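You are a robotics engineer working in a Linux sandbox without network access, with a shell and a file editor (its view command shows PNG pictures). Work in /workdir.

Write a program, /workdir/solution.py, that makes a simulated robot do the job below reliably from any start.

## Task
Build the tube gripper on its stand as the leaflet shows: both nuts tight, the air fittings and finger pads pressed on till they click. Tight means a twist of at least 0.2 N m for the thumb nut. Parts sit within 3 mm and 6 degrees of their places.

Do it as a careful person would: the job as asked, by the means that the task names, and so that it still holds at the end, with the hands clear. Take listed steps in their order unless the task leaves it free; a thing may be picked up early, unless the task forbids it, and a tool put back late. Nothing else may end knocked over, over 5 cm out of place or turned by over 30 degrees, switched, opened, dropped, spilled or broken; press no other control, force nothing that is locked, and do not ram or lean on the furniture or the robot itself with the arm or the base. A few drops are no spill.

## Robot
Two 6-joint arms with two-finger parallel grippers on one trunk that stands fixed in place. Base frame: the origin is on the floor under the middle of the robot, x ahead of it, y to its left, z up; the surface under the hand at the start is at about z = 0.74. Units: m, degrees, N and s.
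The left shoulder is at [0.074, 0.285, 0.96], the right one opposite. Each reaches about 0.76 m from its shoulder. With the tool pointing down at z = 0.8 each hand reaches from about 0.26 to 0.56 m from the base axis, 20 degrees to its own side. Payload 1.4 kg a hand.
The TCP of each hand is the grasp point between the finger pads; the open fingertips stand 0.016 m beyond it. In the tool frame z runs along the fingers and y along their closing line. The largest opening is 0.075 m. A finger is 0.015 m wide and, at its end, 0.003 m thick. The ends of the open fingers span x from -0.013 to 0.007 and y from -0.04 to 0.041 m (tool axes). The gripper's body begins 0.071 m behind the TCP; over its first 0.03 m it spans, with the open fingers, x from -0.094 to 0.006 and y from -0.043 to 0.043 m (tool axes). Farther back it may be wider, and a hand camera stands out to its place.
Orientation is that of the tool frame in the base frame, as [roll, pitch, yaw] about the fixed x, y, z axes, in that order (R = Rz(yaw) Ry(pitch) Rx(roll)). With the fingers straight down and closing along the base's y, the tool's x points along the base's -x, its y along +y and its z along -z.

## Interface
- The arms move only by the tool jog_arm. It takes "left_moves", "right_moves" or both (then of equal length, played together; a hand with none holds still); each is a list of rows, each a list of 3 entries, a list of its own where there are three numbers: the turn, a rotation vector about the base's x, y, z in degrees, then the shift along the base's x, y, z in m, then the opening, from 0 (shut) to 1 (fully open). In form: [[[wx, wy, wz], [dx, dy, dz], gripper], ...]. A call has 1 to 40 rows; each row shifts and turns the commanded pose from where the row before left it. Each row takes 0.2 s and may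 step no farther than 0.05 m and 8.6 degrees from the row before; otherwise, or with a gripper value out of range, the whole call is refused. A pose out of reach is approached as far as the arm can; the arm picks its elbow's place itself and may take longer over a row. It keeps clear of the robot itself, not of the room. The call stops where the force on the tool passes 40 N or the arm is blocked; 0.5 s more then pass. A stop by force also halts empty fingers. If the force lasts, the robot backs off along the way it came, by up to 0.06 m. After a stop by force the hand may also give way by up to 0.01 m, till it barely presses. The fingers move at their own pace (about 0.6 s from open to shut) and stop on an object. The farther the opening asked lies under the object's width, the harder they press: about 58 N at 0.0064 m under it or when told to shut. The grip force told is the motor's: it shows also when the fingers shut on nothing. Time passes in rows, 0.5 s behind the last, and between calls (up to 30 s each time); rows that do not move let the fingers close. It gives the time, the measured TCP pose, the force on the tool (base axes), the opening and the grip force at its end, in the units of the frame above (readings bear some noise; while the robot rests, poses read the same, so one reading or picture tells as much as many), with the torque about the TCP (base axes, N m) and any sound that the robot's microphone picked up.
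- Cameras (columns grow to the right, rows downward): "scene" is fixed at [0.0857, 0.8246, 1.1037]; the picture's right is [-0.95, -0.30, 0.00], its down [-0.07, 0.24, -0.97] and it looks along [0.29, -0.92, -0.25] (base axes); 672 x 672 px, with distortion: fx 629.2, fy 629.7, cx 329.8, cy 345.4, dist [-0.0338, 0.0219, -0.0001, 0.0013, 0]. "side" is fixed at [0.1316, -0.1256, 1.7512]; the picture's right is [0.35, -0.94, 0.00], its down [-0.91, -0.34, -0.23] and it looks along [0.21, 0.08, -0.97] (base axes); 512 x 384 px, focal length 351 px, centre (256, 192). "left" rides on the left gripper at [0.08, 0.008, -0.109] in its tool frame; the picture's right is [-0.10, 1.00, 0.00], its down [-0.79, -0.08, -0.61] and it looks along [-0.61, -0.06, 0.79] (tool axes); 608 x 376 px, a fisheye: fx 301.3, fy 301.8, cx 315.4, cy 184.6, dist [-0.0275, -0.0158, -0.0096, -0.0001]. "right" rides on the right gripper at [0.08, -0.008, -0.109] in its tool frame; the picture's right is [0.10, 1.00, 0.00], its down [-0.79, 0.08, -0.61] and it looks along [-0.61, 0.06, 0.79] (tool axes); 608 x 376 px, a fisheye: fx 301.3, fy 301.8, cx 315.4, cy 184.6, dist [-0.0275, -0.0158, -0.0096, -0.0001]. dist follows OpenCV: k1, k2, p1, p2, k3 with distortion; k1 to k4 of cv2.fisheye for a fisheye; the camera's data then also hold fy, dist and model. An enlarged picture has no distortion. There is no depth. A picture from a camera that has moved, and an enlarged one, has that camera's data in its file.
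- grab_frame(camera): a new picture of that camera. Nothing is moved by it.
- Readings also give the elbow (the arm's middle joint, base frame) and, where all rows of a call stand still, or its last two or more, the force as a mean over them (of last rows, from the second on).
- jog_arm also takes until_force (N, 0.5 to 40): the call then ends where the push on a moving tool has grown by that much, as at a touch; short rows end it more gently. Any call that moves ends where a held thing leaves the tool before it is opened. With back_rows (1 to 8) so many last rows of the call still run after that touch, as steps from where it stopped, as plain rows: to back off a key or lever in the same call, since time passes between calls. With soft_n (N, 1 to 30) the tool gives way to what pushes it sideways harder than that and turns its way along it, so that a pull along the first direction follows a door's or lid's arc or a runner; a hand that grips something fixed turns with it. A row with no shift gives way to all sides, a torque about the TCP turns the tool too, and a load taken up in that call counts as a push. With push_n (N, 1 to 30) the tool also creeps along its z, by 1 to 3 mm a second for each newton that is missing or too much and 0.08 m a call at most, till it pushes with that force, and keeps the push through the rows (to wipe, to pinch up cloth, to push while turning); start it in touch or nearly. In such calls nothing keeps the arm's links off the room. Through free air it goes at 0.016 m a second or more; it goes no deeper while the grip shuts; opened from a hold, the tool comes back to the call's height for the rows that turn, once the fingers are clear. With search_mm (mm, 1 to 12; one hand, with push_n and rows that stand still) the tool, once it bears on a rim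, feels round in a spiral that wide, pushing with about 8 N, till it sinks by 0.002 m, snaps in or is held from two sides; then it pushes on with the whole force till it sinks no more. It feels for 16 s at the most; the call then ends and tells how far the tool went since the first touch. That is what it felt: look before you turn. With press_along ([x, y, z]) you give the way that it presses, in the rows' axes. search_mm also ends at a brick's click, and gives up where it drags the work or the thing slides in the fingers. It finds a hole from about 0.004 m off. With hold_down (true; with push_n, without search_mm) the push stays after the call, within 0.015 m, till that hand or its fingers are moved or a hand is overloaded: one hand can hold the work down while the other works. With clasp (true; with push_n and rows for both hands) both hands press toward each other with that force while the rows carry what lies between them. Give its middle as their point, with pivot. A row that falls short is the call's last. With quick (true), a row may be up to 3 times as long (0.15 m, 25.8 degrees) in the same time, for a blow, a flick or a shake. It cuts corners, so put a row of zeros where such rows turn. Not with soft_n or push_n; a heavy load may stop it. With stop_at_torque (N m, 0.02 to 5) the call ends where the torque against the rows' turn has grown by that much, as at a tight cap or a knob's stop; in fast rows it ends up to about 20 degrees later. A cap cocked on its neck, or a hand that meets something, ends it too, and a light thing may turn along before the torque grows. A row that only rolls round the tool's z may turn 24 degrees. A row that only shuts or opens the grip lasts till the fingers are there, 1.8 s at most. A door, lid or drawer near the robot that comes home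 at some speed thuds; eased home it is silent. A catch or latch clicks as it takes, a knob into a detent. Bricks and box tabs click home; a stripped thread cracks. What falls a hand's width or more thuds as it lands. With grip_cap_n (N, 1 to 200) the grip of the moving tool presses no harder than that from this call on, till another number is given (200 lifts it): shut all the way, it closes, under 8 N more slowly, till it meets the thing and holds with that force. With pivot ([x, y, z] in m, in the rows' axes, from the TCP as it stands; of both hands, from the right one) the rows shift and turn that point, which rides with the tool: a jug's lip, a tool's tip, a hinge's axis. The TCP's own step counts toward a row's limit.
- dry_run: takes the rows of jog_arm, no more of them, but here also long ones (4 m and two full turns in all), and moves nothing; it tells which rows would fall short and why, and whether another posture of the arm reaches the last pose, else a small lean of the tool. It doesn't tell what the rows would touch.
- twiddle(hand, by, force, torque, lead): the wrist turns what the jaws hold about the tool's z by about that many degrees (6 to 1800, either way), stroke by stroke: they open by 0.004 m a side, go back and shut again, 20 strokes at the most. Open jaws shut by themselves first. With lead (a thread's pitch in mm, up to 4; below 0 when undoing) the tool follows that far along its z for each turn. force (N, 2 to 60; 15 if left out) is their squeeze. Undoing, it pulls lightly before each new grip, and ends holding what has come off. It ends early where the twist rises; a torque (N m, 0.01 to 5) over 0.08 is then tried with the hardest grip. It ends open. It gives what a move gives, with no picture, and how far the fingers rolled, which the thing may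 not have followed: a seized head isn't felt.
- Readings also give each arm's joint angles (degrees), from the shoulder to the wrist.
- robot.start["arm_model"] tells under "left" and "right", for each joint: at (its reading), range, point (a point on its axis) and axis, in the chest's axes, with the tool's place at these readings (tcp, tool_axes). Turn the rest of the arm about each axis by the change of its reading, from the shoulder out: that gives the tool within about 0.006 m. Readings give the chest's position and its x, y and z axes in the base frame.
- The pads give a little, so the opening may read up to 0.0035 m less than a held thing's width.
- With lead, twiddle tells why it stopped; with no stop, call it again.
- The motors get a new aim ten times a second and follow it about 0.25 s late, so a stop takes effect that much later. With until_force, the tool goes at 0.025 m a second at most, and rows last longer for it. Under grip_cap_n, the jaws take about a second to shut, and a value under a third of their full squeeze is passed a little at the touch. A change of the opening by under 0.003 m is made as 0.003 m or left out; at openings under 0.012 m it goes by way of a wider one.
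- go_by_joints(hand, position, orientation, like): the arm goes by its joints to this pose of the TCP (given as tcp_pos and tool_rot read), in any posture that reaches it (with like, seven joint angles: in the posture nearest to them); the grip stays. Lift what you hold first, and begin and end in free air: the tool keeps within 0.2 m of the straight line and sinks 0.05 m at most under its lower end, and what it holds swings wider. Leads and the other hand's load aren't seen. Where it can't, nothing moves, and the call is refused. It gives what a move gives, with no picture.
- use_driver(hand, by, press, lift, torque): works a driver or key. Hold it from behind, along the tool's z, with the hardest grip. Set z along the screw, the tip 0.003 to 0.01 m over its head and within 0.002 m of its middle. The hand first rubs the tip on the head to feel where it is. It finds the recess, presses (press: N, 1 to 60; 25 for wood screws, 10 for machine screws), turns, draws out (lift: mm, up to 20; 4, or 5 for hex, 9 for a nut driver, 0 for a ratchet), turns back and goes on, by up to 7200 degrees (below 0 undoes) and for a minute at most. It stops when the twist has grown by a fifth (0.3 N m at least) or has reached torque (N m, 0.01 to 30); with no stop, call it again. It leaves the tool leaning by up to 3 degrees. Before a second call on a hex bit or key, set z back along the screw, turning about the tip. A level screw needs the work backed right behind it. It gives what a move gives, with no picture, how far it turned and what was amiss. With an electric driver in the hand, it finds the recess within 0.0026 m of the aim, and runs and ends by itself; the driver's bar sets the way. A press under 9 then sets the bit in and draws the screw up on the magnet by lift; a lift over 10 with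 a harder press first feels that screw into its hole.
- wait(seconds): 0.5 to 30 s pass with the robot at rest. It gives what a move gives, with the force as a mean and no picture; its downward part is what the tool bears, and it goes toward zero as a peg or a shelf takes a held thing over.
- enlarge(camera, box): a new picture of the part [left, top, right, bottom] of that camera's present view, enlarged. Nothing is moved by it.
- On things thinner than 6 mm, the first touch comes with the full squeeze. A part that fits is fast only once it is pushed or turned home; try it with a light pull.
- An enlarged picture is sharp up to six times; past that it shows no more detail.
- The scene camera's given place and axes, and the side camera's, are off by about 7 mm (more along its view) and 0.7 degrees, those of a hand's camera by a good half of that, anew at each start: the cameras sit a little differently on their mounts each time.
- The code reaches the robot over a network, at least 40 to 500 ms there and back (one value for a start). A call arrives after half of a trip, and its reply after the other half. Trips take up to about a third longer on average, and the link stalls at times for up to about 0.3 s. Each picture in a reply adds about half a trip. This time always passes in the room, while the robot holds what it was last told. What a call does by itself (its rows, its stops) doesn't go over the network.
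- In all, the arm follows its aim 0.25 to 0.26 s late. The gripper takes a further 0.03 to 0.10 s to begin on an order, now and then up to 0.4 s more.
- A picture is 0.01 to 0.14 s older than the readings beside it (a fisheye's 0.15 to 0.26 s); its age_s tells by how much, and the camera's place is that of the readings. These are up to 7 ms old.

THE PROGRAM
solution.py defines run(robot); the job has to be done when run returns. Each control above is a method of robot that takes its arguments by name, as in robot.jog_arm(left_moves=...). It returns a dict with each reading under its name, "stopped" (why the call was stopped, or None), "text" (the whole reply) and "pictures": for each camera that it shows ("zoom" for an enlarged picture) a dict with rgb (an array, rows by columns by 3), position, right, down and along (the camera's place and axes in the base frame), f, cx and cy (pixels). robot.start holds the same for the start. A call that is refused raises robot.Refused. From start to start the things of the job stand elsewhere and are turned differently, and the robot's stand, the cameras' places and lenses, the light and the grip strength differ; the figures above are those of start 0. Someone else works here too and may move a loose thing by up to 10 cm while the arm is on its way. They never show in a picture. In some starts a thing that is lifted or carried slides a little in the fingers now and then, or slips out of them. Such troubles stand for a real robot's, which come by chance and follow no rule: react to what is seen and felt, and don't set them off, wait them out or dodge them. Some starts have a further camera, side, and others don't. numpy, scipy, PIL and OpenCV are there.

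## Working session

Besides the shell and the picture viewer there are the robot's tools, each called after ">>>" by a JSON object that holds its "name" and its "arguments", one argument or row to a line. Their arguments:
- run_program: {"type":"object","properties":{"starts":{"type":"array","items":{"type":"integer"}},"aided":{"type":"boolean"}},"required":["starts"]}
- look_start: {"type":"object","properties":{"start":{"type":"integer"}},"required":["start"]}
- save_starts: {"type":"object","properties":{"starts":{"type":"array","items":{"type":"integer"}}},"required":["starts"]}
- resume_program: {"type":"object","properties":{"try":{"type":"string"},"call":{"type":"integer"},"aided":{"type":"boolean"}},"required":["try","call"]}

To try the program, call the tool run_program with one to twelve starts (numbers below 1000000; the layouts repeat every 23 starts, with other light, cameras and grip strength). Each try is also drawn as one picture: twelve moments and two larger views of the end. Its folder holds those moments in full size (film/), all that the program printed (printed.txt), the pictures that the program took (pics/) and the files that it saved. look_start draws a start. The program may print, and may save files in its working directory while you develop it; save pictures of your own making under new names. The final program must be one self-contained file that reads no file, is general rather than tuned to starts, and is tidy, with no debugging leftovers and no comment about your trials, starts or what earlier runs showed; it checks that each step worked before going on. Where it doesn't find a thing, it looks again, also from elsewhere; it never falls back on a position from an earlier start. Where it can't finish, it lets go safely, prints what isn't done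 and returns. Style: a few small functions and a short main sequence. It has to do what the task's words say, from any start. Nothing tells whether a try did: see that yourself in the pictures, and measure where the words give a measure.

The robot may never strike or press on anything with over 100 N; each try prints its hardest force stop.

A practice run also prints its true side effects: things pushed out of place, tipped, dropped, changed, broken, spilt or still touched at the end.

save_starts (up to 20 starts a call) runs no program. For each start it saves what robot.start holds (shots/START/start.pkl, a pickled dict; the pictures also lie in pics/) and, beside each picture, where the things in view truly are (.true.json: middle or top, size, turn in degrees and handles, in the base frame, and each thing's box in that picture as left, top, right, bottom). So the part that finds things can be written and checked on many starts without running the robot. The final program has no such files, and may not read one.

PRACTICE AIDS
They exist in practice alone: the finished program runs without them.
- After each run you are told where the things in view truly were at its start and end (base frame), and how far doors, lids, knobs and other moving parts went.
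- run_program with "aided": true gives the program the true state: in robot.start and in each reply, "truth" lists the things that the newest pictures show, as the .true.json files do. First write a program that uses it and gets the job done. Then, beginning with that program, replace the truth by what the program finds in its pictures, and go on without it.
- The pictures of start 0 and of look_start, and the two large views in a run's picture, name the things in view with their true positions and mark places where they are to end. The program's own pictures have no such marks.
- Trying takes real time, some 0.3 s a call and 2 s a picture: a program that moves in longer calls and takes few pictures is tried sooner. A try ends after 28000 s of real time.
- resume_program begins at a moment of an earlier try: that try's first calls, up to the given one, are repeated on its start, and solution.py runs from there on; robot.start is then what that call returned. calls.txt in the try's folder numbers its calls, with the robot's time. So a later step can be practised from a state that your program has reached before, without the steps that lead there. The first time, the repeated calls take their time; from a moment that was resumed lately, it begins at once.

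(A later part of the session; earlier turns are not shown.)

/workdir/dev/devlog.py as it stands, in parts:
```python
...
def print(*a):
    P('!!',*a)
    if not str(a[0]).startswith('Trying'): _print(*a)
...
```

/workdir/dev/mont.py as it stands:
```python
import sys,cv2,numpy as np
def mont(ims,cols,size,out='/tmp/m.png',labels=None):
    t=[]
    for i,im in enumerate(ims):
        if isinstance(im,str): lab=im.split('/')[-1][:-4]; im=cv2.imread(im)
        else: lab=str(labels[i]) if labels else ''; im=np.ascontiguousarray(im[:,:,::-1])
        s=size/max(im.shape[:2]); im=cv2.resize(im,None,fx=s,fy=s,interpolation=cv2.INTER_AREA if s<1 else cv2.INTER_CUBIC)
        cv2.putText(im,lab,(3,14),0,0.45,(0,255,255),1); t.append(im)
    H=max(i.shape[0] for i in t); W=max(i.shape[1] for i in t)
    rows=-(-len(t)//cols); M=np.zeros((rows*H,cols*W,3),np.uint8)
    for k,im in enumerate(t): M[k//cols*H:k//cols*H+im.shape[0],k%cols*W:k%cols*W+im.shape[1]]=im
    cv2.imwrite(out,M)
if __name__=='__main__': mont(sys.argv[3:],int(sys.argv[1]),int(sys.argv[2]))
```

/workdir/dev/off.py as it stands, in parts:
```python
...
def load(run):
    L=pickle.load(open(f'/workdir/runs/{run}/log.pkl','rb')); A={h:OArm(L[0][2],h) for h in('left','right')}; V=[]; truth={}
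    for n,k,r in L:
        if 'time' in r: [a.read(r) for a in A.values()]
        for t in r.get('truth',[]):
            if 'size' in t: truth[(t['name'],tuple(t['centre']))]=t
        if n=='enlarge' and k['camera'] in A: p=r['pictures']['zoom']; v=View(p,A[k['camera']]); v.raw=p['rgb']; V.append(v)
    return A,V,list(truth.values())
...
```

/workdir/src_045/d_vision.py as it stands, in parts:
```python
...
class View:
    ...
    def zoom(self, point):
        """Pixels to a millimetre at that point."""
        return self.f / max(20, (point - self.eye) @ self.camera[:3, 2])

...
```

>>> {"name": "run_program", "arguments": {
  "starts": [100,101,102,103,104,105,106,107,108,109,110,111]
}}

```text
start 100: the program ran to its end; ended at 4660 s after 2942 calls; force stops 0; side effects: none; picture: runs/045_start100/film.png
truly, at the start (base frame, m): gripper stand middle [0.476, 0.103, 0.782], turned -92.0 degrees; spacer plate middle [0.305, 0.316, 0.756], turned -71.0 degrees; gripper body middle [0.554, 0.326, 0.81], turned 156.0 degrees; dowel pin middle [0.521, -0.124, 0.766], turned -157.0 degrees; jaw sensor middle [0.482, -0.032, 0.772], turned -92.0 degrees; gripper finger middle [0.299, 0.189, 0.767], turned -70.0 degrees; dowel pin middle [0.595, 0.09, 0.766], turned 144.0 degrees; jaw sensor middle [0.481, -0.077, 0.772], turned -92.0 degrees; gripper finger middle [0.291, 0.008, 0.767], turned -86.0 degrees; thumb nut middle [0.328, -0.077, 0.758], turned 143.0 degrees; red air fitting middle [0.339, 0.061, 0.757], turned 172.0 degrees; finger pad middle [0.358, 0.154, 0.758], turned -116.0 degrees; thumb nut middle [0.476, -0.207, 0.75], turned -165.0 degrees; blue air fitting middle [0.407, -0.16, 0.757], turned 158.0 degrees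; finger pad middle [0.268, 0.114, 0.75], turned -155.0 degrees; beige kit board middle [0.451, 0.104, 0.752], turned -92.0 degrees
truly, at the end (base frame, m): gripper stand middle [0.477, 0.104, 0.782], turned -92.0 degrees; spacer plate middle [0.486, 0.103, 0.787], turned -92.0 degrees; gripper body middle [0.48, 0.104, 0.853], turned -91.0 degrees; dowel pin middle [0.496, 0.067, 0.785], turned 171.0 degrees; jaw sensor middle [0.517, 0.087, 0.845], turned -91.0 degrees; gripper finger middle [0.486, 0.085, 0.886], turned -91.0 degrees; dowel pin middle [0.499, 0.139, 0.785], turned 127.0 degrees; jaw sensor middle [0.518, 0.119, 0.845], turned -92.0 degrees; gripper finger middle [0.487, 0.122, 0.886], turned 88.0 degrees; thumb nut middle [0.485, 0.041, 0.808], turned 105.0 degrees; red air fitting middle [0.447, 0.121, 0.848], turned -87.0 degrees; finger pad middle [0.487, 0.122, 0.913], turned 88.0 degrees; thumb nut middle [0.489, 0.165, 0.808], turned -72.0 degrees; blue air fitting middle [0.446, 0.089, 0.848], turned -136.0 degrees; finger pad middle [0.624, -0.029, 0.108], turned 110.0 degrees; brown mailer left front ear middle [0.318, -0.455, 0.741], turned to -0.0 degrees (shut 90.0, open 0.0)
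truly, parts that move: brown mailer left front ear turns from 90 (shut) to 0 (open) degrees: -0 at the start, -0 to -0 on the way, -0 at the end; brown mailer left inner wall turns from 90 (shut) to 0 (open) degrees: 0 at the start, 0 to 0 on the way, 0 at the end
Trying again: the body slipped out
Trying again: the fingers missed the pad
Trying again: no pad is to be seen
Trying again: no pad is to be seen
Trying again: no pad is to be seen
Trying again: no pad is to be seen
Trying again: no pad is to be seen
Trying again: no pad is to be seen
Trying again: no pad is to be seen
Trying again: no pad is to be seen
Trying again: no pad is to be seen
Trying again: no pad is to be seen
Trying again: no pad is to be seen
Trying again: no pad is to be seen
Trying again: no pad is to be seen
Trying again: no pad is to be seen
Trying again: no pad is to be seen
Trying again: no pad is to be seen
Stopped: the pad could not be fitted. Not fitted: pad

start 101: the program ran to its end; ended at 1942 s after 1057 calls; force stops 0; side effects: none; picture: runs/045_start101/film.png
truly, at the start (base frame, m): gripper stand middle [0.539, 0.214, 0.781], turned 164.0 degrees; spacer plate middle [0.304, 0.392, 0.756], turned 60.0 degrees; gripper body middle [0.56, 0.41, 0.81], turned -34.0 degrees; dowel pin middle [0.524, 0.041, 0.766], turned 73.0 degrees; jaw sensor middle [0.442, 0.014, 0.772], turned -93.0 degrees; gripper finger middle [0.283, 0.024, 0.767], turned 139.0 degrees; dowel pin middle [0.518, 0.079, 0.766], turned -87.0 degrees; jaw sensor middle [0.439, -0.031, 0.772], turned -93.0 degrees; gripper finger middle [0.224, 0.205, 0.75], turned -103.0 degrees; thumb nut middle [0.432, -0.138, 0.758], turned 179.0 degrees; red air fitting middle [0.273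, -0.117, 0.757], turned 16.0 degrees; finger pad middle [0.304, 0.238, 0.758], turned 36.0 degrees; thumb nut middle [0.459, -0.093, 0.758], turned 30.0 degrees; blue air fitting middle [0.254, 0.071, 0.757], turned -27.0 degrees; finger pad middle [0.337, -0.112, 0.758], turned 68.0 degrees; beige kit board middle [0.414, 0.15, 0.752], turned -93.0 degrees
truly, at the end (base frame, m): gripper stand middle [0.481, 0.189, 0.782], turned 126.0 degrees; spacer plate middle [0.473, 0.183, 0.787], turned 126.0 degrees; gripper body middle [0.478, 0.188, 0.853], turned 126.0 degrees; dowel pin middle [0.485, 0.148, 0.785], turned 92.0 degrees; jaw sensor middle [0.439, 0.179, 0.845], turned -54.0 degrees; gripper finger middle [0.484, 0.169, 0.886], turned -54.0 degrees; jaw sensor middle [0.458, 0.153, 0.845], turned -54.0 degrees; gripper finger middle [0.463, 0.198, 0.886], turned -55.0 degrees; thumb nut middle [0.51, 0.133, 0.808], turned -153.0 degrees; red air fitting middle [0.515, 0.194, 0.848], turned 87.0 degrees; finger pad middle [0.484, 0.169, 0.913], turned 125.0 degrees; thumb nut middle [0.437, 0.233, 0.808], turned -133.0 degrees; blue air fitting middle [0.497, 0.22, 0.848], turned 98.0 degrees; finger pad middle [0.463, 0.199, 0.913], turned -54.0 degrees; brown mailer left front ear middle [0.268, -0.405, 0.741], turned to -0.0 degrees (shut 90.0, open 0.0); brown mailer front wall middle [0.267, -0.54, 0.741], turned to 0.0 degrees (shut 90.0, open 0.0)
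truly, parts that move: brown mailer left front ear turns from 90 (shut) to 0 (open) degrees: -0 at the start, -0 to -0 on the way, -0 at the end; brown mailer left outer wall turns from 90 (shut) to 0 (open) degrees: 0 at the start, 0 to 0 on the way, 0 at the end; brown mailer left inner wall turns from 90 (shut) to 0 (open) degrees: 0 at the start, 0 to 0 on the way, 0 at the end; brown mailer front wall turns from 90 (shut) to 0 (open) degrees: 0 at the start, 0 to 0 on the way, 0 at the end
The gripper is built.

start 102: the program ran to its end; ended at 1657 s after 899 calls; force stops 0; side effects: none; picture: runs/045_start102/film.png
truly, at the start (base frame, m): gripper stand middle [0.468, 0.197, 0.782], turned -92.0 degrees; spacer plate middle [0.364, 0.372, 0.763], turned 160.0 degrees; gripper body middle [0.52, 0.422, 0.81], turned 80.0 degrees; dowel pin middle [0.312, 0.191, 0.766], turned -31.0 degrees; jaw sensor middle [0.473, 0.061, 0.772], turned -92.0 degrees; gripper finger middle [0.311, 0.032, 0.767], turned 10.0 degrees; dowel pin middle [0.384, -0.117, 0.744], turned 174.0 degrees; jaw sensor middle [0.472, 0.016, 0.772], turned -92.0 degrees; gripper finger middle [0.282, 0.131, 0.767], turned 160.0 degrees; thumb nut middle [0.356, -0.064, 0.758], turned 167.0 degrees; red air fitting middle [0.583, -0.052, 0.757], turned -102.0 degrees; finger pad middle [0.348, 0.145, 0.758], turned 109.0 degrees; thumb nut middle [0.573, 0.138, 0.758], turned 66.0 degrees; blue air fitting middle [0.447, 0.006, 0.757], turned 3.0 degrees; finger pad middle [0.629, 0.17, 0.75], turned -30.0 degrees; beige kit board middle [0.443, 0.198, 0.752], turned -92.0 degrees
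truly, at the end (base frame, m): gripper stand middle [0.468, 0.197, 0.782], turned -92.0 degrees; spacer plate middle [0.478, 0.196, 0.787], turned -92.0 degrees; gripper body middle [0.472, 0.196, 0.853], turned -92.0 degrees; dowel pin middle [0.491, 0.232, 0.785], turned -127.0 degrees; jaw sensor middle [0.509, 0.18, 0.845], turned -91.0 degrees; gripper finger middle [0.478, 0.215, 0.886], turned 89.0 degrees; dowel pin middle [0.488, 0.16, 0.785], turned 67.0 degrees; jaw sensor middle [0.509, 0.212, 0.845], turned -92.0 degrees; gripper finger middle [0.477, 0.179, 0.886], turned -92.0 degrees; thumb nut middle [0.476, 0.134, 0.808], turned 135.0 degrees; red air fitting middle [0.439, 0.214, 0.848], turned -105.0 degrees; finger pad middle [0.479, 0.214, 0.913], turned -92.0 degrees; thumb nut middle [0.481, 0.258, 0.808], turned -102.0 degrees; blue air fitting middle [0.438, 0.182, 0.848], turned -169.0 degrees; finger pad middle [0.477, 0.178, 0.913], turned -91.0 degrees; brown mailer front wall middle [0.317, -0.49, 0.741], turned to 0.0 degrees (shut 90.0, open 0.0)
truly, parts that move: brown mailer front wall turns from 90 (shut) to 0 (open) degrees: 0 at the start, 0 to 0 on the way, 0 at the end; brown mailer left front ear turns from 90 (shut) to 0 (open) degrees: -0 at the start, -0 to -0 on the way, -0 at the end; brown mailer left inner wall turns from 90 (shut) to 0 (open) degrees: 0 at the start, 0 to 0 on the way, 0 at the end
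Trying again: the fingers missed the blue fitting
The gripper is built.

start 103: the program ran to its end; ended at 2052 s after 1135 calls; force stops 0; side effects: none; picture: runs/045_start103/film.png
truly, at the start (base frame, m): gripper stand middle [0.507, 0.14, 0.782], turned -91.0 degrees; spacer plate middle [0.4, 0.426, 0.759], turned -120.0 degrees; gripper body middle [0.66, 0.34, 0.809], turned -143.0 degrees; dowel pin middle [0.37, -0.151, 0.766], turned 125.0 degrees; jaw sensor middle [0.515, 0.004, 0.772], turned -91.0 degrees; gripper finger middle [0.333, 0.288, 0.767], turned 72.0 degrees; dowel pin middle [0.515, -0.122, 0.766], turned -140.0 degrees; jaw sensor middle [0.515, -0.041, 0.772], turned -91.0 degrees; gripper finger middle [0.448, 0.014, 0.767], turned -82.0 degrees; thumb nut middle [0.627, 0.051, 0.758], turned 100.0 degrees; red air fitting middle [0.619, 0.089, 0.757], turned 18.0 degrees; finger pad middle [0.396, -0.18, 0.75], turned -102.0 degrees; thumb nut middle [0.371, -0.007, 0.758], turned 162.0 degrees; blue air fitting middle [0.407, 0.157, 0.757], turned -138.0 degrees; finger pad middle [0.632, -0.1, 0.758], turned -13.0 degrees; beige kit board middle [0.483, 0.14, 0.752], turned -91.0 degrees
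truly, at the end (base frame, m): gripper stand middle [0.482, 0.168, 0.782], turned -74.0 degrees; spacer plate middle [0.491, 0.17, 0.787], turned -74.0 degrees; gripper body middle [0.486, 0.168, 0.853], turned -73.0 degrees; dowel pin middle [0.512, 0.139, 0.785], turned 8.0 degrees; jaw sensor middle [0.526, 0.164, 0.845], turned -73.0 degrees; gripper finger middle [0.497, 0.153, 0.886], turned -73.0 degrees; dowel pin middle [0.492, 0.208, 0.785], turned -65.0 degrees; jaw sensor middle [0.517, 0.194, 0.845], turned -73.0 degrees; gripper finger middle [0.486, 0.187, 0.886], turned -73.0 degrees; thumb nut middle [0.474, 0.23, 0.808], turned 43.0 degrees; red air fitting middle [0.449, 0.174, 0.848], turned -124.0 degrees; finger pad middle [0.486, 0.187, 0.913], turned -74.0 degrees; thumb nut middle [0.509, 0.111, 0.808], turned 148.0 degrees; blue air fitting middle [0.458, 0.143, 0.848], turned -132.0 degrees; finger pad middle [0.497, 0.153, 0.913], turned -73.0 degrees; brown mailer left front ear middle [0.368, -0.455, 0.741], turned to -0.0 degrees (shut 90.0, open 0.0)
truly, parts that move: brown mailer left front ear turns from 90 (shut) to 0 (open) degrees: -0 at the start, -0 to -0 on the way, -0 at the end; brown mailer left inner wall turns from 90 (shut) to 0 (open) degrees: 0 at the start, 0 to 0 on the way, 0 at the end
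Trying again: the body slipped out
The gripper is built.

start 104: the program ran to its end; ended at 1375 s after 780 calls; force stops 0; side effects: none; picture: runs/045_start104/film.png
truly, at the start (base frame, m): gripper stand middle [0.433, 0.18, 0.782], turned -87.0 degrees; spacer plate middle [0.318, 0.47, 0.756], turned -180.0 degrees; gripper body middle [0.462, 0.387, 0.81], turned -87.0 degrees; dowel pin middle [0.279, 0.147, 0.766], turned 48.0 degrees; jaw sensor middle [0.45, 0.046, 0.772], turned -87.0 degrees; gripper finger middle [0.285, 0.257, 0.767], turned 110.0 degrees; dowel pin middle [0.55, -0.021, 0.766], turned 120.0 degrees; jaw sensor middle [0.452, 0.001, 0.772], turned -87.0 degrees; gripper finger middle [0.546, 0.129, 0.767], turned 130.0 degrees; thumb nut middle [0.467, -0.091, 0.758], turned -76.0 degrees; red air fitting middle [0.295, -0.073, 0.757], turned 81.0 degrees; finger pad middle [0.23, 0.199, 0.75], turned -169.0 degrees; thumb nut middle [0.321, 0.066, 0.758], turned 65.0 degrees; blue air fitting middle [0.384, -0.116, 0.757], turned -171.0 degrees; finger pad middle [0.552, -0.081, 0.758], turned -175.0 degrees; beige kit board middle [0.408, 0.179, 0.752], turned -87.0 degrees
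truly, at the end (base frame, m): gripper stand middle [0.433, 0.18, 0.782], turned -87.0 degrees; spacer plate middle [0.442, 0.181, 0.787], turned -87.0 degrees; gripper body middle [0.437, 0.18, 0.853], turned -87.0 degrees; dowel pin middle [0.456, 0.146, 0.785], turned 143.0 degrees; jaw sensor middle [0.474, 0.167, 0.845], turned -87.0 degrees; gripper finger middle [0.443, 0.163, 0.886], turned 93.0 degrees; dowel pin middle [0.452, 0.217, 0.785], turned 89.0 degrees; jaw sensor middle [0.472, 0.198, 0.845], turned -85.0 degrees; gripper finger middle [0.441, 0.199, 0.886], turned 94.0 degrees; thumb nut middle [0.446, 0.119, 0.808], turned 38.0 degrees; red air fitting middle [0.402, 0.195, 0.848], turned 104.0 degrees; finger pad middle [0.443, 0.163, 0.913], turned -87.0 degrees; thumb nut middle [0.44, 0.243, 0.808], turned 170.0 degrees; blue air fitting middle [0.403, 0.163, 0.848], turned -143.0 degrees; finger pad middle [0.442, 0.199, 0.913], turned 93.0 degrees; brown mailer left front ear middle [0.268, -0.405, 0.741], turned to -0.0 degrees (shut 90.0, open 0.0)
truly, parts that move: brown mailer left front ear turns from 90 (shut) to 0 (open) degrees: -0 at the start, -0 to -0 on the way, -0 at the end; brown mailer left outer wall turns from 90 (shut) to 0 (open) degrees: 0 at the start, 0 to 0 on the way, 0 at the end
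The gripper is built.

start 105: the program ran to its end; ended at 2148 s after 1202 calls; force stops 0; side effects: none; picture: runs/045_start105/film.png
truly, at the start (base frame, m): gripper stand middle [0.497, 0.022, 0.782], turned -90.0 degrees; spacer plate middle [0.347, 0.003, 0.756], turned -102.0 degrees; gripper body middle [0.657, 0.218, 0.807], turned 123.0 degrees; dowel pin middle [0.617, -0.184, 0.766], turned 159.0 degrees; jaw sensor middle [0.506, -0.114, 0.772], turned -90.0 degrees; gripper finger middle [0.433, -0.167, 0.767], turned -75.0 degrees; dowel pin middle [0.371, -0.244, 0.766], turned 167.0 degrees; jaw sensor middle [0.505, -0.159, 0.772], turned -90.0 degrees; gripper finger middle [0.462, -0.261, 0.767], turned -119.0 degrees; thumb nut middle [0.647, -0.081, 0.753], turned -91.0 degrees; red air fitting middle [0.651, 0.017, 0.747], turned -18.0 degrees; finger pad middle [0.507, 0.143, 0.758], turned -40.0 degrees; thumb nut middle [0.511, -0.203, 0.758], turned -130.0 degrees; blue air fitting middle [0.644, -0.277, 0.747], turned 26.0 degrees; finger pad middle [0.405, 0.004, 0.758], turned 174.0 degrees; beige kit board middle [0.472, 0.022, 0.752], turned -90.0 degrees
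truly, at the end (base frame, m): gripper stand middle [0.435, 0.073, 0.782], turned -141.0 degrees; spacer plate middle [0.441, 0.066, 0.787], turned -141.0 degrees; gripper body middle [0.437, 0.07, 0.853], turned -140.0 degrees; dowel pin middle [0.476, 0.08, 0.785], turned 151.0 degrees; jaw sensor middle [0.448, 0.031, 0.845], turned -140.0 degrees; gripper finger middle [0.455, 0.076, 0.886], turned -141.0 degrees; dowel pin middle [0.42, 0.034, 0.785], turned 129.0 degrees; jaw sensor middle [0.473, 0.051, 0.845], turned 40.0 degrees; gripper finger middle [0.427, 0.054, 0.886], turned -141.0 degrees; thumb nut middle [0.393, 0.026, 0.808], turned -161.0 degrees; red air fitting middle [0.428, 0.106, 0.848], turned 149.0 degrees; finger pad middle [0.427, 0.054, 0.913], turned -141.0 degrees; thumb nut middle [0.489, 0.104, 0.808], turned 85.0 degrees; blue air fitting middle [0.403, 0.086, 0.848], turned -130.0 degrees; finger pad middle [0.455, 0.077, 0.913], turned -141.0 degrees; brown mailer left front ear middle [0.368, -0.555, 0.741], turned to -0.0 degrees (shut 90.0, open 0.0)
truly, parts that move: brown mailer left front ear turns from 90 (shut) to 0 (open) degrees: -0 at the start, -0 to -0 on the way, -0 at the end; brown mailer left inner wall turns from 90 (shut) to 0 (open) degrees: 0 at the start, 0 to 0 on the way, 0 at the end
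Trying again: the left arm stopped: stopped in row 4 (left hand): the held thing left the tool; the commanded pose is now the measured one
Trying again: the sensor has slid too far in the fingers
Trying again: the fingers do not get down beside the red fitting
The gripper is built.

start 106: the program ran to its end; ended at 2009 s after 998 calls; force stops 1, the hardest at 40 N; side effects: none; picture: runs/045_start106/film.png
truly, at the start (base frame, m): gripper stand middle [0.462, 0.067, 0.782], turned -89.0 degrees; spacer plate middle [0.36, 0.35, 0.759], turned 47.0 degrees; gripper body middle [0.652, 0.199, 0.798], turned -96.0 degrees; dowel pin middle [0.378, 0.177, 0.766], turned -16.0 degrees; jaw sensor middle [0.474, -0.068, 0.772], turned -89.0 degrees; gripper finger middle [0.361, 0.115, 0.767], turned 111.0 degrees; dowel pin middle [0.419, -0.099, 0.766], turned 162.0 degrees; jaw sensor middle [0.475, -0.113, 0.772], turned -89.0 degrees; gripper finger middle [0.574, -0.064, 0.767], turned 94.0 degrees; thumb nut middle [0.36, 0.036, 0.758], turned 84.0 degrees; red air fitting middle [0.61, -0.092, 0.751], turned -74.0 degrees; finger pad middle [0.291, 0.047, 0.758], turned -145.0 degrees; thumb nut middle [0.266, -0.152, 0.753], turned 89.0 degrees; blue air fitting middle [0.586, -0.197, 0.757], turned -92.0 degrees; finger pad middle [0.588, 0.068, 0.758], turned -123.0 degrees; beige kit board middle [0.437, 0.066, 0.752], turned -89.0 degrees
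truly, at the end (base frame, m): gripper stand middle [0.462, 0.067, 0.782], turned -89.0 degrees; spacer plate middle [0.472, 0.067, 0.787], turned -89.0 degrees; gripper body middle [0.466, 0.067, 0.853], turned -89.0 degrees; dowel pin middle [0.484, 0.031, 0.785], turned -32.0 degrees; jaw sensor middle [0.503, 0.051, 0.845], turned -89.0 degrees; gripper finger middle [0.471, 0.085, 0.886], turned 91.0 degrees; dowel pin middle [0.482, 0.103, 0.785], turned -166.0 degrees; jaw sensor middle [0.502, 0.083, 0.845], turned -89.0 degrees; gripper finger middle [0.472, 0.049, 0.886], turned 91.0 degrees; thumb nut middle [0.471, 0.129, 0.808], turned -116.0 degrees; red air fitting middle [0.431, 0.082, 0.848], turned -144.0 degrees; finger pad middle [0.472, 0.049, 0.913], turned 91.0 degrees; thumb nut middle [0.473, 0.005, 0.808], turned -58.0 degrees; blue air fitting middle [0.432, 0.05, 0.848], turned 144.0 degrees; finger pad middle [0.471, 0.085, 0.913], turned 91.0 degrees; brown mailer left front ear middle [0.318, -0.505, 0.741], turned to -0.0 degrees (shut 90.0, open 0.0)
truly, parts that move: brown mailer left front ear turns from 90 (shut) to 0 (open) degrees: -0 at the start, -0 to -0 on the way, -0 at the end; brown mailer left inner wall turns from 90 (shut) to 0 (open) degrees: 0 at the start, 0 to 0 on the way, 0 at the end
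The gripper is built.

start 107: the program ran to its end; ended at 2050 s after 1212 calls; force stops 0; side effects: none; picture: runs/045_start107/film.png
truly, at the start (base frame, m): gripper stand middle [0.589, 0.075, 0.782], turned -98.0 degrees; spacer plate middle [0.422, 0.338, 0.763], turned 14.0 degrees; gripper body middle [0.612, 0.251, 0.81], turned -176.0 degrees; dowel pin middle [0.488, -0.063, 0.766], turned -163.0 degrees; jaw sensor middle [0.54, -0.057, 0.772], turned -90.0 degrees; gripper finger middle [0.372, 0.003, 0.767], turned 47.0 degrees; dowel pin middle [0.37, -0.08, 0.766], turned -176.0 degrees; jaw sensor middle [0.54, -0.102, 0.772], turned -90.0 degrees; gripper finger middle [0.481, 0.214, 0.767], turned -75.0 degrees; thumb nut middle [0.436, -0.034, 0.758], turned -61.0 degrees; red air fitting middle [0.507, -0.21, 0.757], turned -32.0 degrees; finger pad middle [0.369, 0.093, 0.758], turned -47.0 degrees; thumb nut middle [0.488, 0.122, 0.758], turned 102.0 degrees; blue air fitting middle [0.424, 0.047, 0.757], turned 104.0 degrees; finger pad middle [0.346, 0.212, 0.758], turned 177.0 degrees; beige kit board middle [0.505, 0.078, 0.752], turned -90.0 degrees
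truly, at the end (base frame, m): gripper stand middle [0.446, 0.096, 0.782], turned -50.0 degrees; spacer plate middle [0.453, 0.102, 0.787], turned -50.0 degrees; gripper body middle [0.45, 0.098, 0.853], turned -50.0 degrees; jaw sensor middle [0.488, 0.11, 0.845], turned -50.0 degrees; gripper finger middle [0.466, 0.088, 0.886], turned -49.0 degrees; dowel pin middle [0.485, 0.082, 0.785], turned 58.0 degrees; jaw sensor middle [0.468, 0.134, 0.845], turned 130.0 degrees; gripper finger middle [0.443, 0.115, 0.886], turned -50.0 degrees; thumb nut middle [0.414, 0.15, 0.808], turned -154.0 degrees; red air fitting middle [0.413, 0.088, 0.848], turned -150.0 degrees; finger pad middle [0.443, 0.116, 0.913], turned 130.0 degrees; thumb nut middle [0.493, 0.054, 0.808], turned 137.0 degrees; blue air fitting middle [0.434, 0.064, 0.848], turned -107.0 degrees; finger pad middle [0.466, 0.088, 0.913], turned 132.0 degrees; brown mailer left front ear middle [0.368, -0.505, 0.741], turned to -0.0 degrees (shut 90.0, open 0.0); brown mailer front wall middle [0.367, -0.64, 0.741], turned to 0.0 degrees (shut 90.0, open 0.0)
truly, parts that move: brown mailer left front ear turns from 90 (shut) to 0 (open) degrees: -0 at the start, -0 to -0 on the way, -0 at the end; brown mailer front wall turns from 90 (shut) to 0 (open) degrees: 0 at the start, 0 to 0 on the way, 0 at the end
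Trying again: the nut is not where it was
The gripper is built.

start 108: the program ran to its end; ended at 2274 s after 1090 calls; force stops 1, the hardest at 40 N; side effects: none; picture: runs/045_start108/film.png
truly, at the start (base frame, m): gripper stand middle [0.422, 0.115, 0.782], turned -93.0 degrees; spacer plate middle [0.273, 0.366, 0.756], turned 78.0 degrees; gripper body middle [0.614, 0.032, 0.798], turned -94.0 degrees; dowel pin middle [0.555, 0.312, 0.766], turned -106.0 degrees; jaw sensor middle [0.425, -0.02, 0.772], turned -93.0 degrees; gripper finger middle [0.238, 0.104, 0.767], turned -84.0 degrees; dowel pin middle [0.456, -0.167, 0.766], turned -144.0 degrees; jaw sensor middle [0.423, -0.065, 0.772], turned -93.0 degrees; gripper finger middle [0.225, 0.152, 0.757], turned -139.0 degrees; thumb nut middle [0.265, -0.149, 0.758], turned 100.0 degrees; red air fitting middle [0.301, 0.118, 0.757], turned -94.0 degrees; finger pad middle [0.298, 0.027, 0.758], turned 76.0 degrees; thumb nut middle [0.378, -0.172, 0.758], turned 99.0 degrees; blue air fitting middle [0.32, -0.021, 0.757], turned -56.0 degrees; finger pad middle [0.273, -0.029, 0.758], turned -174.0 degrees; beige kit board middle [0.397, 0.116, 0.752], turned -93.0 degrees
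truly, at the end (base frame, m): gripper stand middle [0.422, 0.115, 0.782], turned -93.0 degrees; spacer plate middle [0.432, 0.114, 0.787], turned -93.0 degrees; gripper body middle [0.425, 0.115, 0.853], turned -93.0 degrees; jaw sensor middle [0.461, 0.098, 0.845], turned 87.0 degrees; gripper finger middle [0.432, 0.133, 0.886], turned 87.0 degrees; dowel pin middle [0.441, 0.078, 0.785], turned 153.0 degrees; jaw sensor middle [0.463, 0.129, 0.845], turned -93.0 degrees; gripper finger middle [0.431, 0.097, 0.886], turned 87.0 degrees; thumb nut middle [0.429, 0.053, 0.808], turned -102.0 degrees; red air fitting middle [0.392, 0.133, 0.848], turned 146.0 degrees; finger pad middle [0.431, 0.097, 0.913], turned -93.0 degrees; thumb nut middle [0.435, 0.176, 0.808], turned -2.0 degrees; blue air fitting middle [0.391, 0.101, 0.848], turned 153.0 degrees; finger pad middle [0.432, 0.133, 0.913], turned 87.0 degrees; brown mailer left front ear middle [0.268, -0.455, 0.741], turned to -0.0 degrees (shut 90.0, open 0.0); brown mailer front wall middle [0.267, -0.59, 0.741], turned to 0.0 degrees (shut 90.0, open 0.0)
truly, parts that move: brown mailer left front ear turns from 90 (shut) to 0 (open) degrees: -0 at the start, -0 to -0 on the way, -0 at the end; brown mailer left wall top turns from 90 (shut) to 0 (open) degrees: 0 at the start, 0 to 0 on the way, 0 at the end; brown mailer left inner wall turns from 90 (shut) to 0 (open) degrees: 0 at the start, 0 to 0 on the way, 0 at the end; brown mailer front wall turns from 90 (shut) to 0 (open) degrees: 0 at the start, 0 to 0 on the way, 0 at the end
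Trying again: the sensor has slid too far in the fingers
Trying again: the left arm stopped: stopped in row 1 (left hand): the force on the tool passed its limit at 40 N (the readings are from after the stop); the commanded pose is now the measured one
The gripper is built.

start 109: the program ran to its end; ended at 1759 s after 924 calls; force stops 0; side effects: none; picture: runs/045_start109/film.png
truly, at the start (base frame, m): gripper stand middle [0.453, 0.23, 0.782], turned -92.0 degrees; spacer plate middle [0.367, 0.409, 0.763], turned 24.0 degrees; gripper body middle [0.666, 0.362, 0.793], turned 101.0 degrees; dowel pin middle [0.595, 0.01, 0.744], turned -62.0 degrees; jaw sensor middle [0.458, 0.094, 0.772], turned -92.0 degrees; gripper finger middle [0.494, 0.04, 0.767], turned -108.0 degrees; dowel pin middle [0.351, 0.087, 0.766], turned 53.0 degrees; jaw sensor middle [0.456, 0.049, 0.772], turned -92.0 degrees; gripper finger middle [0.366, -0.058, 0.767], turned 105.0 degrees; thumb nut middle [0.318, 0.016, 0.758], turned 30.0 degrees; red air fitting middle [0.333, 0.169, 0.757], turned -59.0 degrees; finger pad middle [0.583, 0.2, 0.758], turned 166.0 degrees; thumb nut middle [0.27, 0.087, 0.758], turned 5.0 degrees; blue air fitting middle [0.406, 0.053, 0.757], turned 36.0 degrees; finger pad middle [0.322, 0.133, 0.758], turned 108.0 degrees; beige kit board middle [0.428, 0.231, 0.752], turned -92.0 degrees
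truly, at the end (base frame, m): gripper stand middle [0.453, 0.23, 0.782], turned -92.0 degrees; spacer plate middle [0.463, 0.229, 0.787], turned -92.0 degrees; gripper body middle [0.456, 0.23, 0.853], turned -92.0 degrees; dowel pin middle [0.473, 0.193, 0.785], turned 108.0 degrees; jaw sensor middle [0.493, 0.213, 0.845], turned -92.0 degrees; gripper finger middle [0.462, 0.212, 0.886], turned -92.0 degrees; dowel pin middle [0.475, 0.265, 0.785], turned 156.0 degrees; jaw sensor middle [0.494, 0.245, 0.845], turned -91.0 degrees; gripper finger middle [0.463, 0.248, 0.886], turned 88.0 degrees; thumb nut middle [0.461, 0.167, 0.808], turned -112.0 degrees; red air fitting middle [0.423, 0.248, 0.848], turned -95.0 degrees; finger pad middle [0.462, 0.212, 0.913], turned 88.0 degrees; thumb nut middle [0.465, 0.291, 0.808], turned 16.0 degrees; blue air fitting middle [0.422, 0.216, 0.848], turned -133.0 degrees; finger pad middle [0.463, 0.248, 0.913], turned -92.0 degrees; brown mailer front wall middle [0.317, -0.49, 0.741], turned to 0.0 degrees (shut 90.0, open 0.0)
truly, parts that move: brown mailer front wall turns from 90 (shut) to 0 (open) degrees: 0 at the start, 0 to 0 on the way, 0 at the end; brown mailer left front ear turns from 90 (shut) to 0 (open) degrees: -0 at the start, -0 to -0 on the way, -0 at the end
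The gripper is built.

start 110: the program ran to its end; ended at 1846 s after 1008 calls; force stops 0; side effects: none; picture: runs/045_start110/film.png
truly, at the start (base frame, m): gripper stand middle [0.564, -0.002, 0.781], turned -12.0 degrees; spacer plate middle [0.342, 0.31, 0.76], turned 10.0 degrees; gripper body middle [0.581, 0.236, 0.81], turned -44.0 degrees; dowel pin middle [0.26, 0.074, 0.744], turned 88.0 degrees; jaw sensor middle [0.471, -0.099, 0.772], turned -90.0 degrees; gripper finger middle [0.377, -0.315, 0.757], turned -76.0 degrees; dowel pin middle [0.311, -0.143, 0.766], turned 58.0 degrees; jaw sensor middle [0.47, -0.144, 0.772], turned -90.0 degrees; gripper finger middle [0.334, 0.176, 0.767], turned 139.0 degrees; thumb nut middle [0.334, 0.02, 0.758], turned 27.0 degrees; red air fitting middle [0.587, 0.129, 0.757], turned 95.0 degrees; finger pad middle [0.566, -0.241, 0.758], turned 61.0 degrees; thumb nut middle [0.286, -0.081, 0.758], turned -129.0 degrees; blue air fitting middle [0.343, -0.035, 0.757], turned 92.0 degrees; finger pad middle [0.329, 0.12, 0.758], turned 67.0 degrees; beige kit board middle [0.436, 0.036, 0.752], turned -90.0 degrees
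truly, at the end (base frame, m): gripper stand middle [0.476, 0.069, 0.782], turned 61.0 degrees; spacer plate middle [0.466, 0.074, 0.787], turned 60.0 degrees; gripper body middle [0.471, 0.071, 0.853], turned 61.0 degrees; dowel pin middle [0.475, 0.111, 0.785], turned -46.0 degrees; jaw sensor middle [0.447, 0.103, 0.845], turned -119.0 degrees; gripper finger middle [0.458, 0.058, 0.886], turned 60.0 degrees; dowel pin middle [0.439, 0.048, 0.785], turned 87.0 degrees; jaw sensor middle [0.432, 0.075, 0.845], turned -119.0 degrees; gripper finger middle [0.475, 0.089, 0.886], turned 61.0 degrees; thumb nut middle [0.436, 0.02, 0.808], turned -98.0 degrees; red air fitting middle [0.493, 0.04, 0.848], turned -63.0 degrees; finger pad middle [0.457, 0.058, 0.913], turned -119.0 degrees; thumb nut middle [0.497, 0.128, 0.808], turned -119.0 degrees; blue air fitting middle [0.509, 0.068, 0.848], turned 65.0 degrees; finger pad middle [0.475, 0.089, 0.913], turned -119.0 degrees; brown mailer left front ear middle [0.318, -0.555, 0.741], turned to -0.0 degrees (shut 90.0, open 0.0)
truly, parts that move: brown mailer left front ear turns from 90 (shut) to 0 (open) degrees: -0 at the start, -0 to -0 on the way, -0 at the end; brown mailer left inner wall turns from 90 (shut) to 0 (open) degrees: 0 at the start, 0 to 0 on the way, 0 at the end
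Trying again: the fingers do not get down beside the dowel
The gripper is built.

start 111: the program ran to its end; ended at 1778 s after 864 calls; force stops 0; side effects: none; picture: runs/045_start111/film.png
truly, at the start (base frame, m): gripper stand middle [0.525, 0.106, 0.782], turned -89.0 degrees; spacer plate middle [0.358, 0.233, 0.756], turned -81.0 degrees; gripper body middle [0.423, 0.414, 0.809], turned -29.0 degrees; dowel pin middle [0.668, -0.086, 0.756], turned 68.0 degrees; jaw sensor middle [0.537, -0.029, 0.772], turned -89.0 degrees; gripper finger middle [0.421, 0.228, 0.767], turned 156.0 degrees; dowel pin middle [0.322, 0.015, 0.756], turned -112.0 degrees; jaw sensor middle [0.538, -0.074, 0.772], turned -89.0 degrees; gripper finger middle [0.618, 0.146, 0.767], turned -159.0 degrees; thumb nut middle [0.652, 0.048, 0.758], turned -75.0 degrees; red air fitting middle [0.377, -0.135, 0.757], turned 128.0 degrees; finger pad middle [0.424, 0.185, 0.758], turned -34.0 degrees; thumb nut middle [0.39, 0.043, 0.758], turned -87.0 degrees; blue air fitting middle [0.358, -0.016, 0.757], turned 79.0 degrees; finger pad middle [0.412, 0.005, 0.758], turned 12.0 degrees; beige kit board middle [0.5, 0.105, 0.752], turned -89.0 degrees
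truly, at the end (base frame, m): gripper stand middle [0.469, 0.125, 0.782], turned -128.0 degrees; spacer plate middle [0.477, 0.118, 0.787], turned -128.0 degrees; gripper body middle [0.473, 0.122, 0.853], turned -127.0 degrees; dowel pin middle [0.508, 0.14, 0.785], turned 74.0 degrees; jaw sensor middle [0.492, 0.087, 0.845], turned -127.0 degrees; gripper finger middle [0.466, 0.104, 0.886], turned 53.0 degrees; dowel pin middle [0.464, 0.084, 0.785], turned -74.0 degrees; jaw sensor middle [0.512, 0.113, 0.845], turned -127.0 degrees; gripper finger middle [0.488, 0.133, 0.886], turned -127.0 degrees; thumb nut middle [0.515, 0.168, 0.808], turned -146.0 degrees; red air fitting middle [0.455, 0.156, 0.848], turned -176.0 degrees; finger pad middle [0.488, 0.133, 0.913], turned -127.0 degrees; thumb nut middle [0.439, 0.069, 0.808], turned 127.0 degrees; blue air fitting middle [0.436, 0.13, 0.848], turned -121.0 degrees; finger pad middle [0.467, 0.104, 0.913], turned -127.0 degrees; brown mailer left front ear middle [0.368, -0.455, 0.741], turned to -0.0 degrees (shut 90.0, open 0.0)
truly, parts that move: brown mailer left front ear turns from 90 (shut) to 0 (open) degrees: -0 at the start, -0 to -0 on the way, -0 at the end; brown mailer left inner wall turns from 90 (shut) to 0 (open) degrees: 0 at the start, 0 to 0 on the way, 0 at the end
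The gripper is built.
```

```bash
cd /workdir; cp solution.py solution_045.py; d=runs/045_start100; ls $d; head -c 600 $d/calls.txt; echo; ls $d/pics | wc -l; ls $d/pics | head -5; grep -n -i "thud\|heard" $d/calls.txt | head
```

```text
calls.txt
film
film.png
pics
printed.txt
solution.py
1 2.7 s jog_arm
2 4.9 s jog_arm
3 5.8 s jog_arm
4 7.0 s wait
5 7.2 s enlarge
6 9.7 s jog_arm
7 10.9 s wait
8 11.1 s enlarge
9 13.1 s jog_arm
10 14.3 s wait
11 14.5 s enlarge
12 17.4 s jog_arm
13 18.9 s jog_arm
14 19.8 s jog_arm
15 21.0 s wait
16 21.1 s enlarge
17 24.1 s jog_arm
18 25.3 s wait
19 25.5 s enlarge
20 27.2 s jog_arm
21 28.4 s wait
22 28.6 s enlarge
23 34.8 s jog_arm
24 36.0 s wait
25 36.1 s enlarge
26 37.2 s jog_arm
27 38.4 s wait
28 38.6 s enlarge
29 40.7 s jog_arm
30 41.9 s wait
31 42.0 s enlarge
32 44.4 s jog_arm
33 45.5 s wait
34 45.7 s enlarge
35 46.8 s jog_arm
36 48.0 s wait

1622
000_left.json
000_left.png
000_right.json
000_right.png
000_scene.json
```

View /workdir/runs/045_start111/film.png

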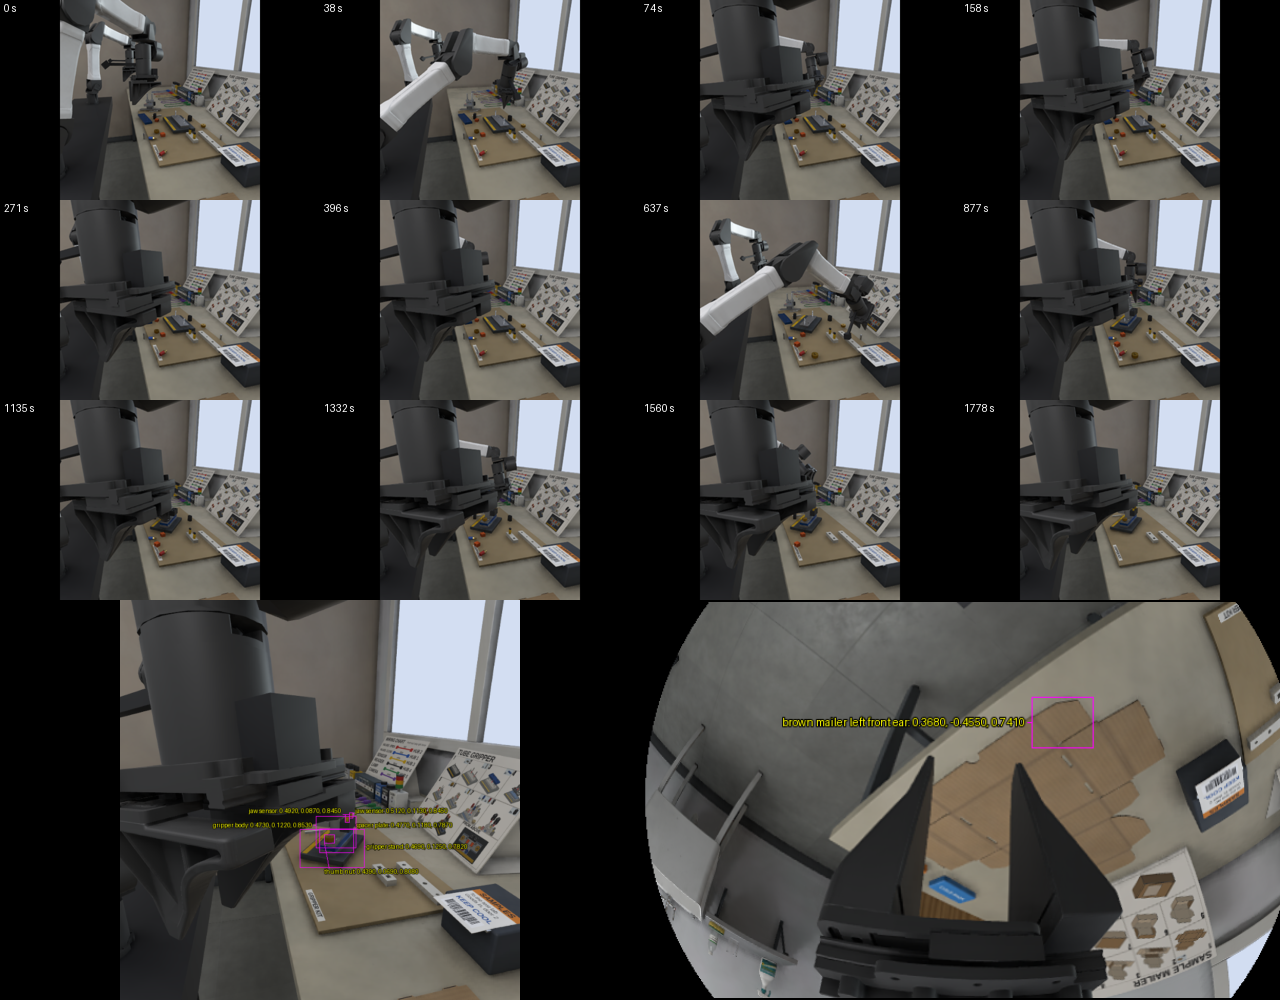

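```bash
cd /workdir; d=runs/045_start100; ls $d/pics | grep png | sed -n '150,190p' | tr '\n' ' '; echo; cat $d/pics/$(ls $d/pics | grep json | sed -n 160p) | tr -d ' \n' | cut -c1-400; echo; python - <<'E'
import glob,json,numpy as np
fs=sorted(glob.glob('/workdir/runs/045_start100/pics/*zoom.json'),key=lambda f:int(f.split('/')[-1].split('_')[0]))
print(len(fs))
for f in fs[135:185]:
    j=json.load(open(f)); p=np.array(j['position']); a=np.array(j['along']); g=p+a*(0.755-p[2])/a[2]
    print(f.split('/')[-1],p.round(3),g[:2].round(3),round(j['f']))
E
```

```text
1364_zoom.png 1367_zoom.png 1370_zoom.png 1374_zoom.png 1377_zoom.png 137_zoom.png 1381_zoom.png 1384_zoom.png 1387_zoom.png 1390_zoom.png 1393_zoom.png 1396_zoom.png 1399_zoom.png 1402_zoom.png 1405_zoom.png 1408_zoom.png 1411_zoom.png 1414_zoom.png 1417_zoom.png 1421_zoom.png 1425_zoom.png 1428_zoom.png 142_zoom.png 1432_zoom.png 1435_zoom.png 1438_zoom.png 1441_zoom.png 1444_zoom.png 1447_zoom.png 1451_zoom.png 1454_zoom.png 1458_zoom.png 145_zoom.png 1461_zoom.png 1464_zoom.png 1467_zoom.png 1470_zoom.png 1473_zoom.png 1477_zoom.png 1480_zoom.png 1484_zoom.png 
{"position":[0.2791,0.1058,1.0537],"right":[0.7447,0.6671,0.0226],"down":[0.4664,-0.5444,0.6972],"along":[0.4774,-0.5086,-0.7165],"f":635.2,"cx":275.8,"cy":554.1,"age_s":0.186}

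807
776_zoom.json [0.404 0.056 1.019] [0.439 0.073] 733
792_zoom.json [0.325 0.148 0.997] [ 0.809 -0.176] 819
795_zoom.json [0.277 0.043 0.947] [ 0.28  -0.061] 1782
802_zoom.json [0.278 0.046 0.944] [ 0.278 -0.053] 1530
805_zoom.json [0.461 0.07  1.09 ] [0.528 0.205] 874
808_zoom.json [0.461 0.07  1.087] [0.528 0.205] 1530
812_zoom.json [0.461 0.07  1.081] [0.527 0.203] 827
822_zoom.json [0.362 0.167 1.034] [ 0.956 -0.14 ] 799
825_zoom.json [0.263 0.284 0.901] [0.333 0.079] 1548
832_zoom.json [0.262 0.284 0.896] [0.323 0.085] 1436
835_zoom.json [0.489 0.184 1.034] [ 0.475 -0.224] 710
838_zoom.json [0.491 0.182 1.035] [ 0.476 -0.227] 1441
842_zoom.json [0.491 0.182 1.024] [ 0.473 -0.214] 678
856_zoom.json [0.366 0.138 1.034] [ 0.935 -0.22 ] 805
859_zoom.json [0.207 0.092 0.929] [0.3   0.105] 2072
868_zoom.json [0.174 0.186 1.049] [ 0.355 -0.033] 626
871_zoom.json [0.433 0.256 0.878] [0.287 0.042] 1747
878_zoom.json [0.427 0.255 0.877] [0.289 0.053] 1896
881_zoom.json [0.456 0.172 1.078] [0.51  0.058] 838
884_zoom.json [0.455 0.175 1.075] [0.508 0.061] 1907
887_zoom.json [0.455 0.174 1.07 ] [0.508 0.062] 797
899_zoom.json [0.363 0.168 1.049] [ 0.985 -0.156] 861
903_zoom.json [0.255 0.35  1.048] [0.531 0.385] 626
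906_zoom.json [0.432 0.346 1.035] [0.789 0.358] 632
909_zoom.json [0.435 0.245 1.036] [0.753 0.092] 632
912_zoom.json [0.254 0.232 1.052] [0.51 0.11] 632
915_zoom.json [0.268 0.096 1.053] [ 0.458 -0.124] 629
918_zoom.json [0.402 0.107 1.013] [ 0.765 -0.135] 629
922_zoom.json [ 0.393 -0.204  1.018] [ 0.701 -0.07 ] 632
925_zoom.json [ 0.264 -0.197  1.059] [ 0.44  -0.062] 620
929_zoom.json [0.307 0.32  1.05 ] [0.428 0.561] 629
932_zoom.json [0.5   0.21  0.985] [0.788 0.613] 629
935_zoom.json [0.435 0.107 1.015] [0.835 0.277] 632
938_zoom.json [0.242 0.156 1.054] [0.498 0.259] 632
941_zoom.json [0.215 0.002 1.057] [ 0.496 -0.043] 635
944_zoom.json [ 0.364 -0.009  0.991] [ 0.923 -0.065] 635
948_zoom.json [ 0.436 -0.298  1.017] [ 0.706 -0.089] 632
951_zoom.json [ 0.306 -0.298  1.056] [ 0.34  -0.066] 626
955_zoom.json [0.515 0.229 0.932] [ 0.655 -0.014] 1436
958_zoom.json [0.3   0.407 1.054] [0.478 0.221] 625
961_zoom.json [0.461 0.432 1.039] [0.673 0.195] 628
965_zoom.json [0.494 0.309 1.042] [0.637 0.011] 629
968_zoom.json [0.338 0.282 1.058] [0.419 0.031] 632
971_zoom.json [0.365 0.139 1.059] [ 0.358 -0.13 ] 632
974_zoom.json [0.514 0.248 0.992] [ 0.593 -0.225] 632
978_zoom.json [ 0.376 -0.05   1.02 ] [ 0.705 -0.126] 632
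981_zoom.json [ 0.27  -0.074  1.059] [ 0.487 -0.117] 620
985_zoom.json [0.236 0.413 1.05 ] [0.484 0.536] 632
988_zoom.json [0.446 0.404 1.01 ] [0.861 0.483] 629
991_zoom.json [0.435 0.245 1.01 ] [0.852 0.153] 626
```

```bash
cd /workdir; d=runs/045_start100/pics; rm -f /tmp/m.png; python dev/mont.py 4 400 $d/825_zoom.png $d/832_zoom.png $d/856_zoom.png $d/859_zoom.png $d/868_zoom.png $d/871_zoom.png $d/878_zoom.png $d/899_zoom.png; sed -n 856,872p runs/045_start100/calls.txt | tr '\n' ';'
```

```text
856 1665.0 s wait;857 1665.2 s enlarge;858 1667.2 s jog_arm;859 1668.4 s wait;860 1668.5 s enlarge;861 1670.4 s jog_arm;862 1671.5 s wait;863 1671.7 s enlarge;864 1676.3 s jog_arm;865 1680.1 s jog_arm;866 1681.3 s wait;867 1681.5 s enlarge;868 1683.2 s jog_arm;869 1684.4 s wait;870 1684.6 s enlarge;871 1687.7 s jog_arm;872 1689.4 s jog_arm;
```

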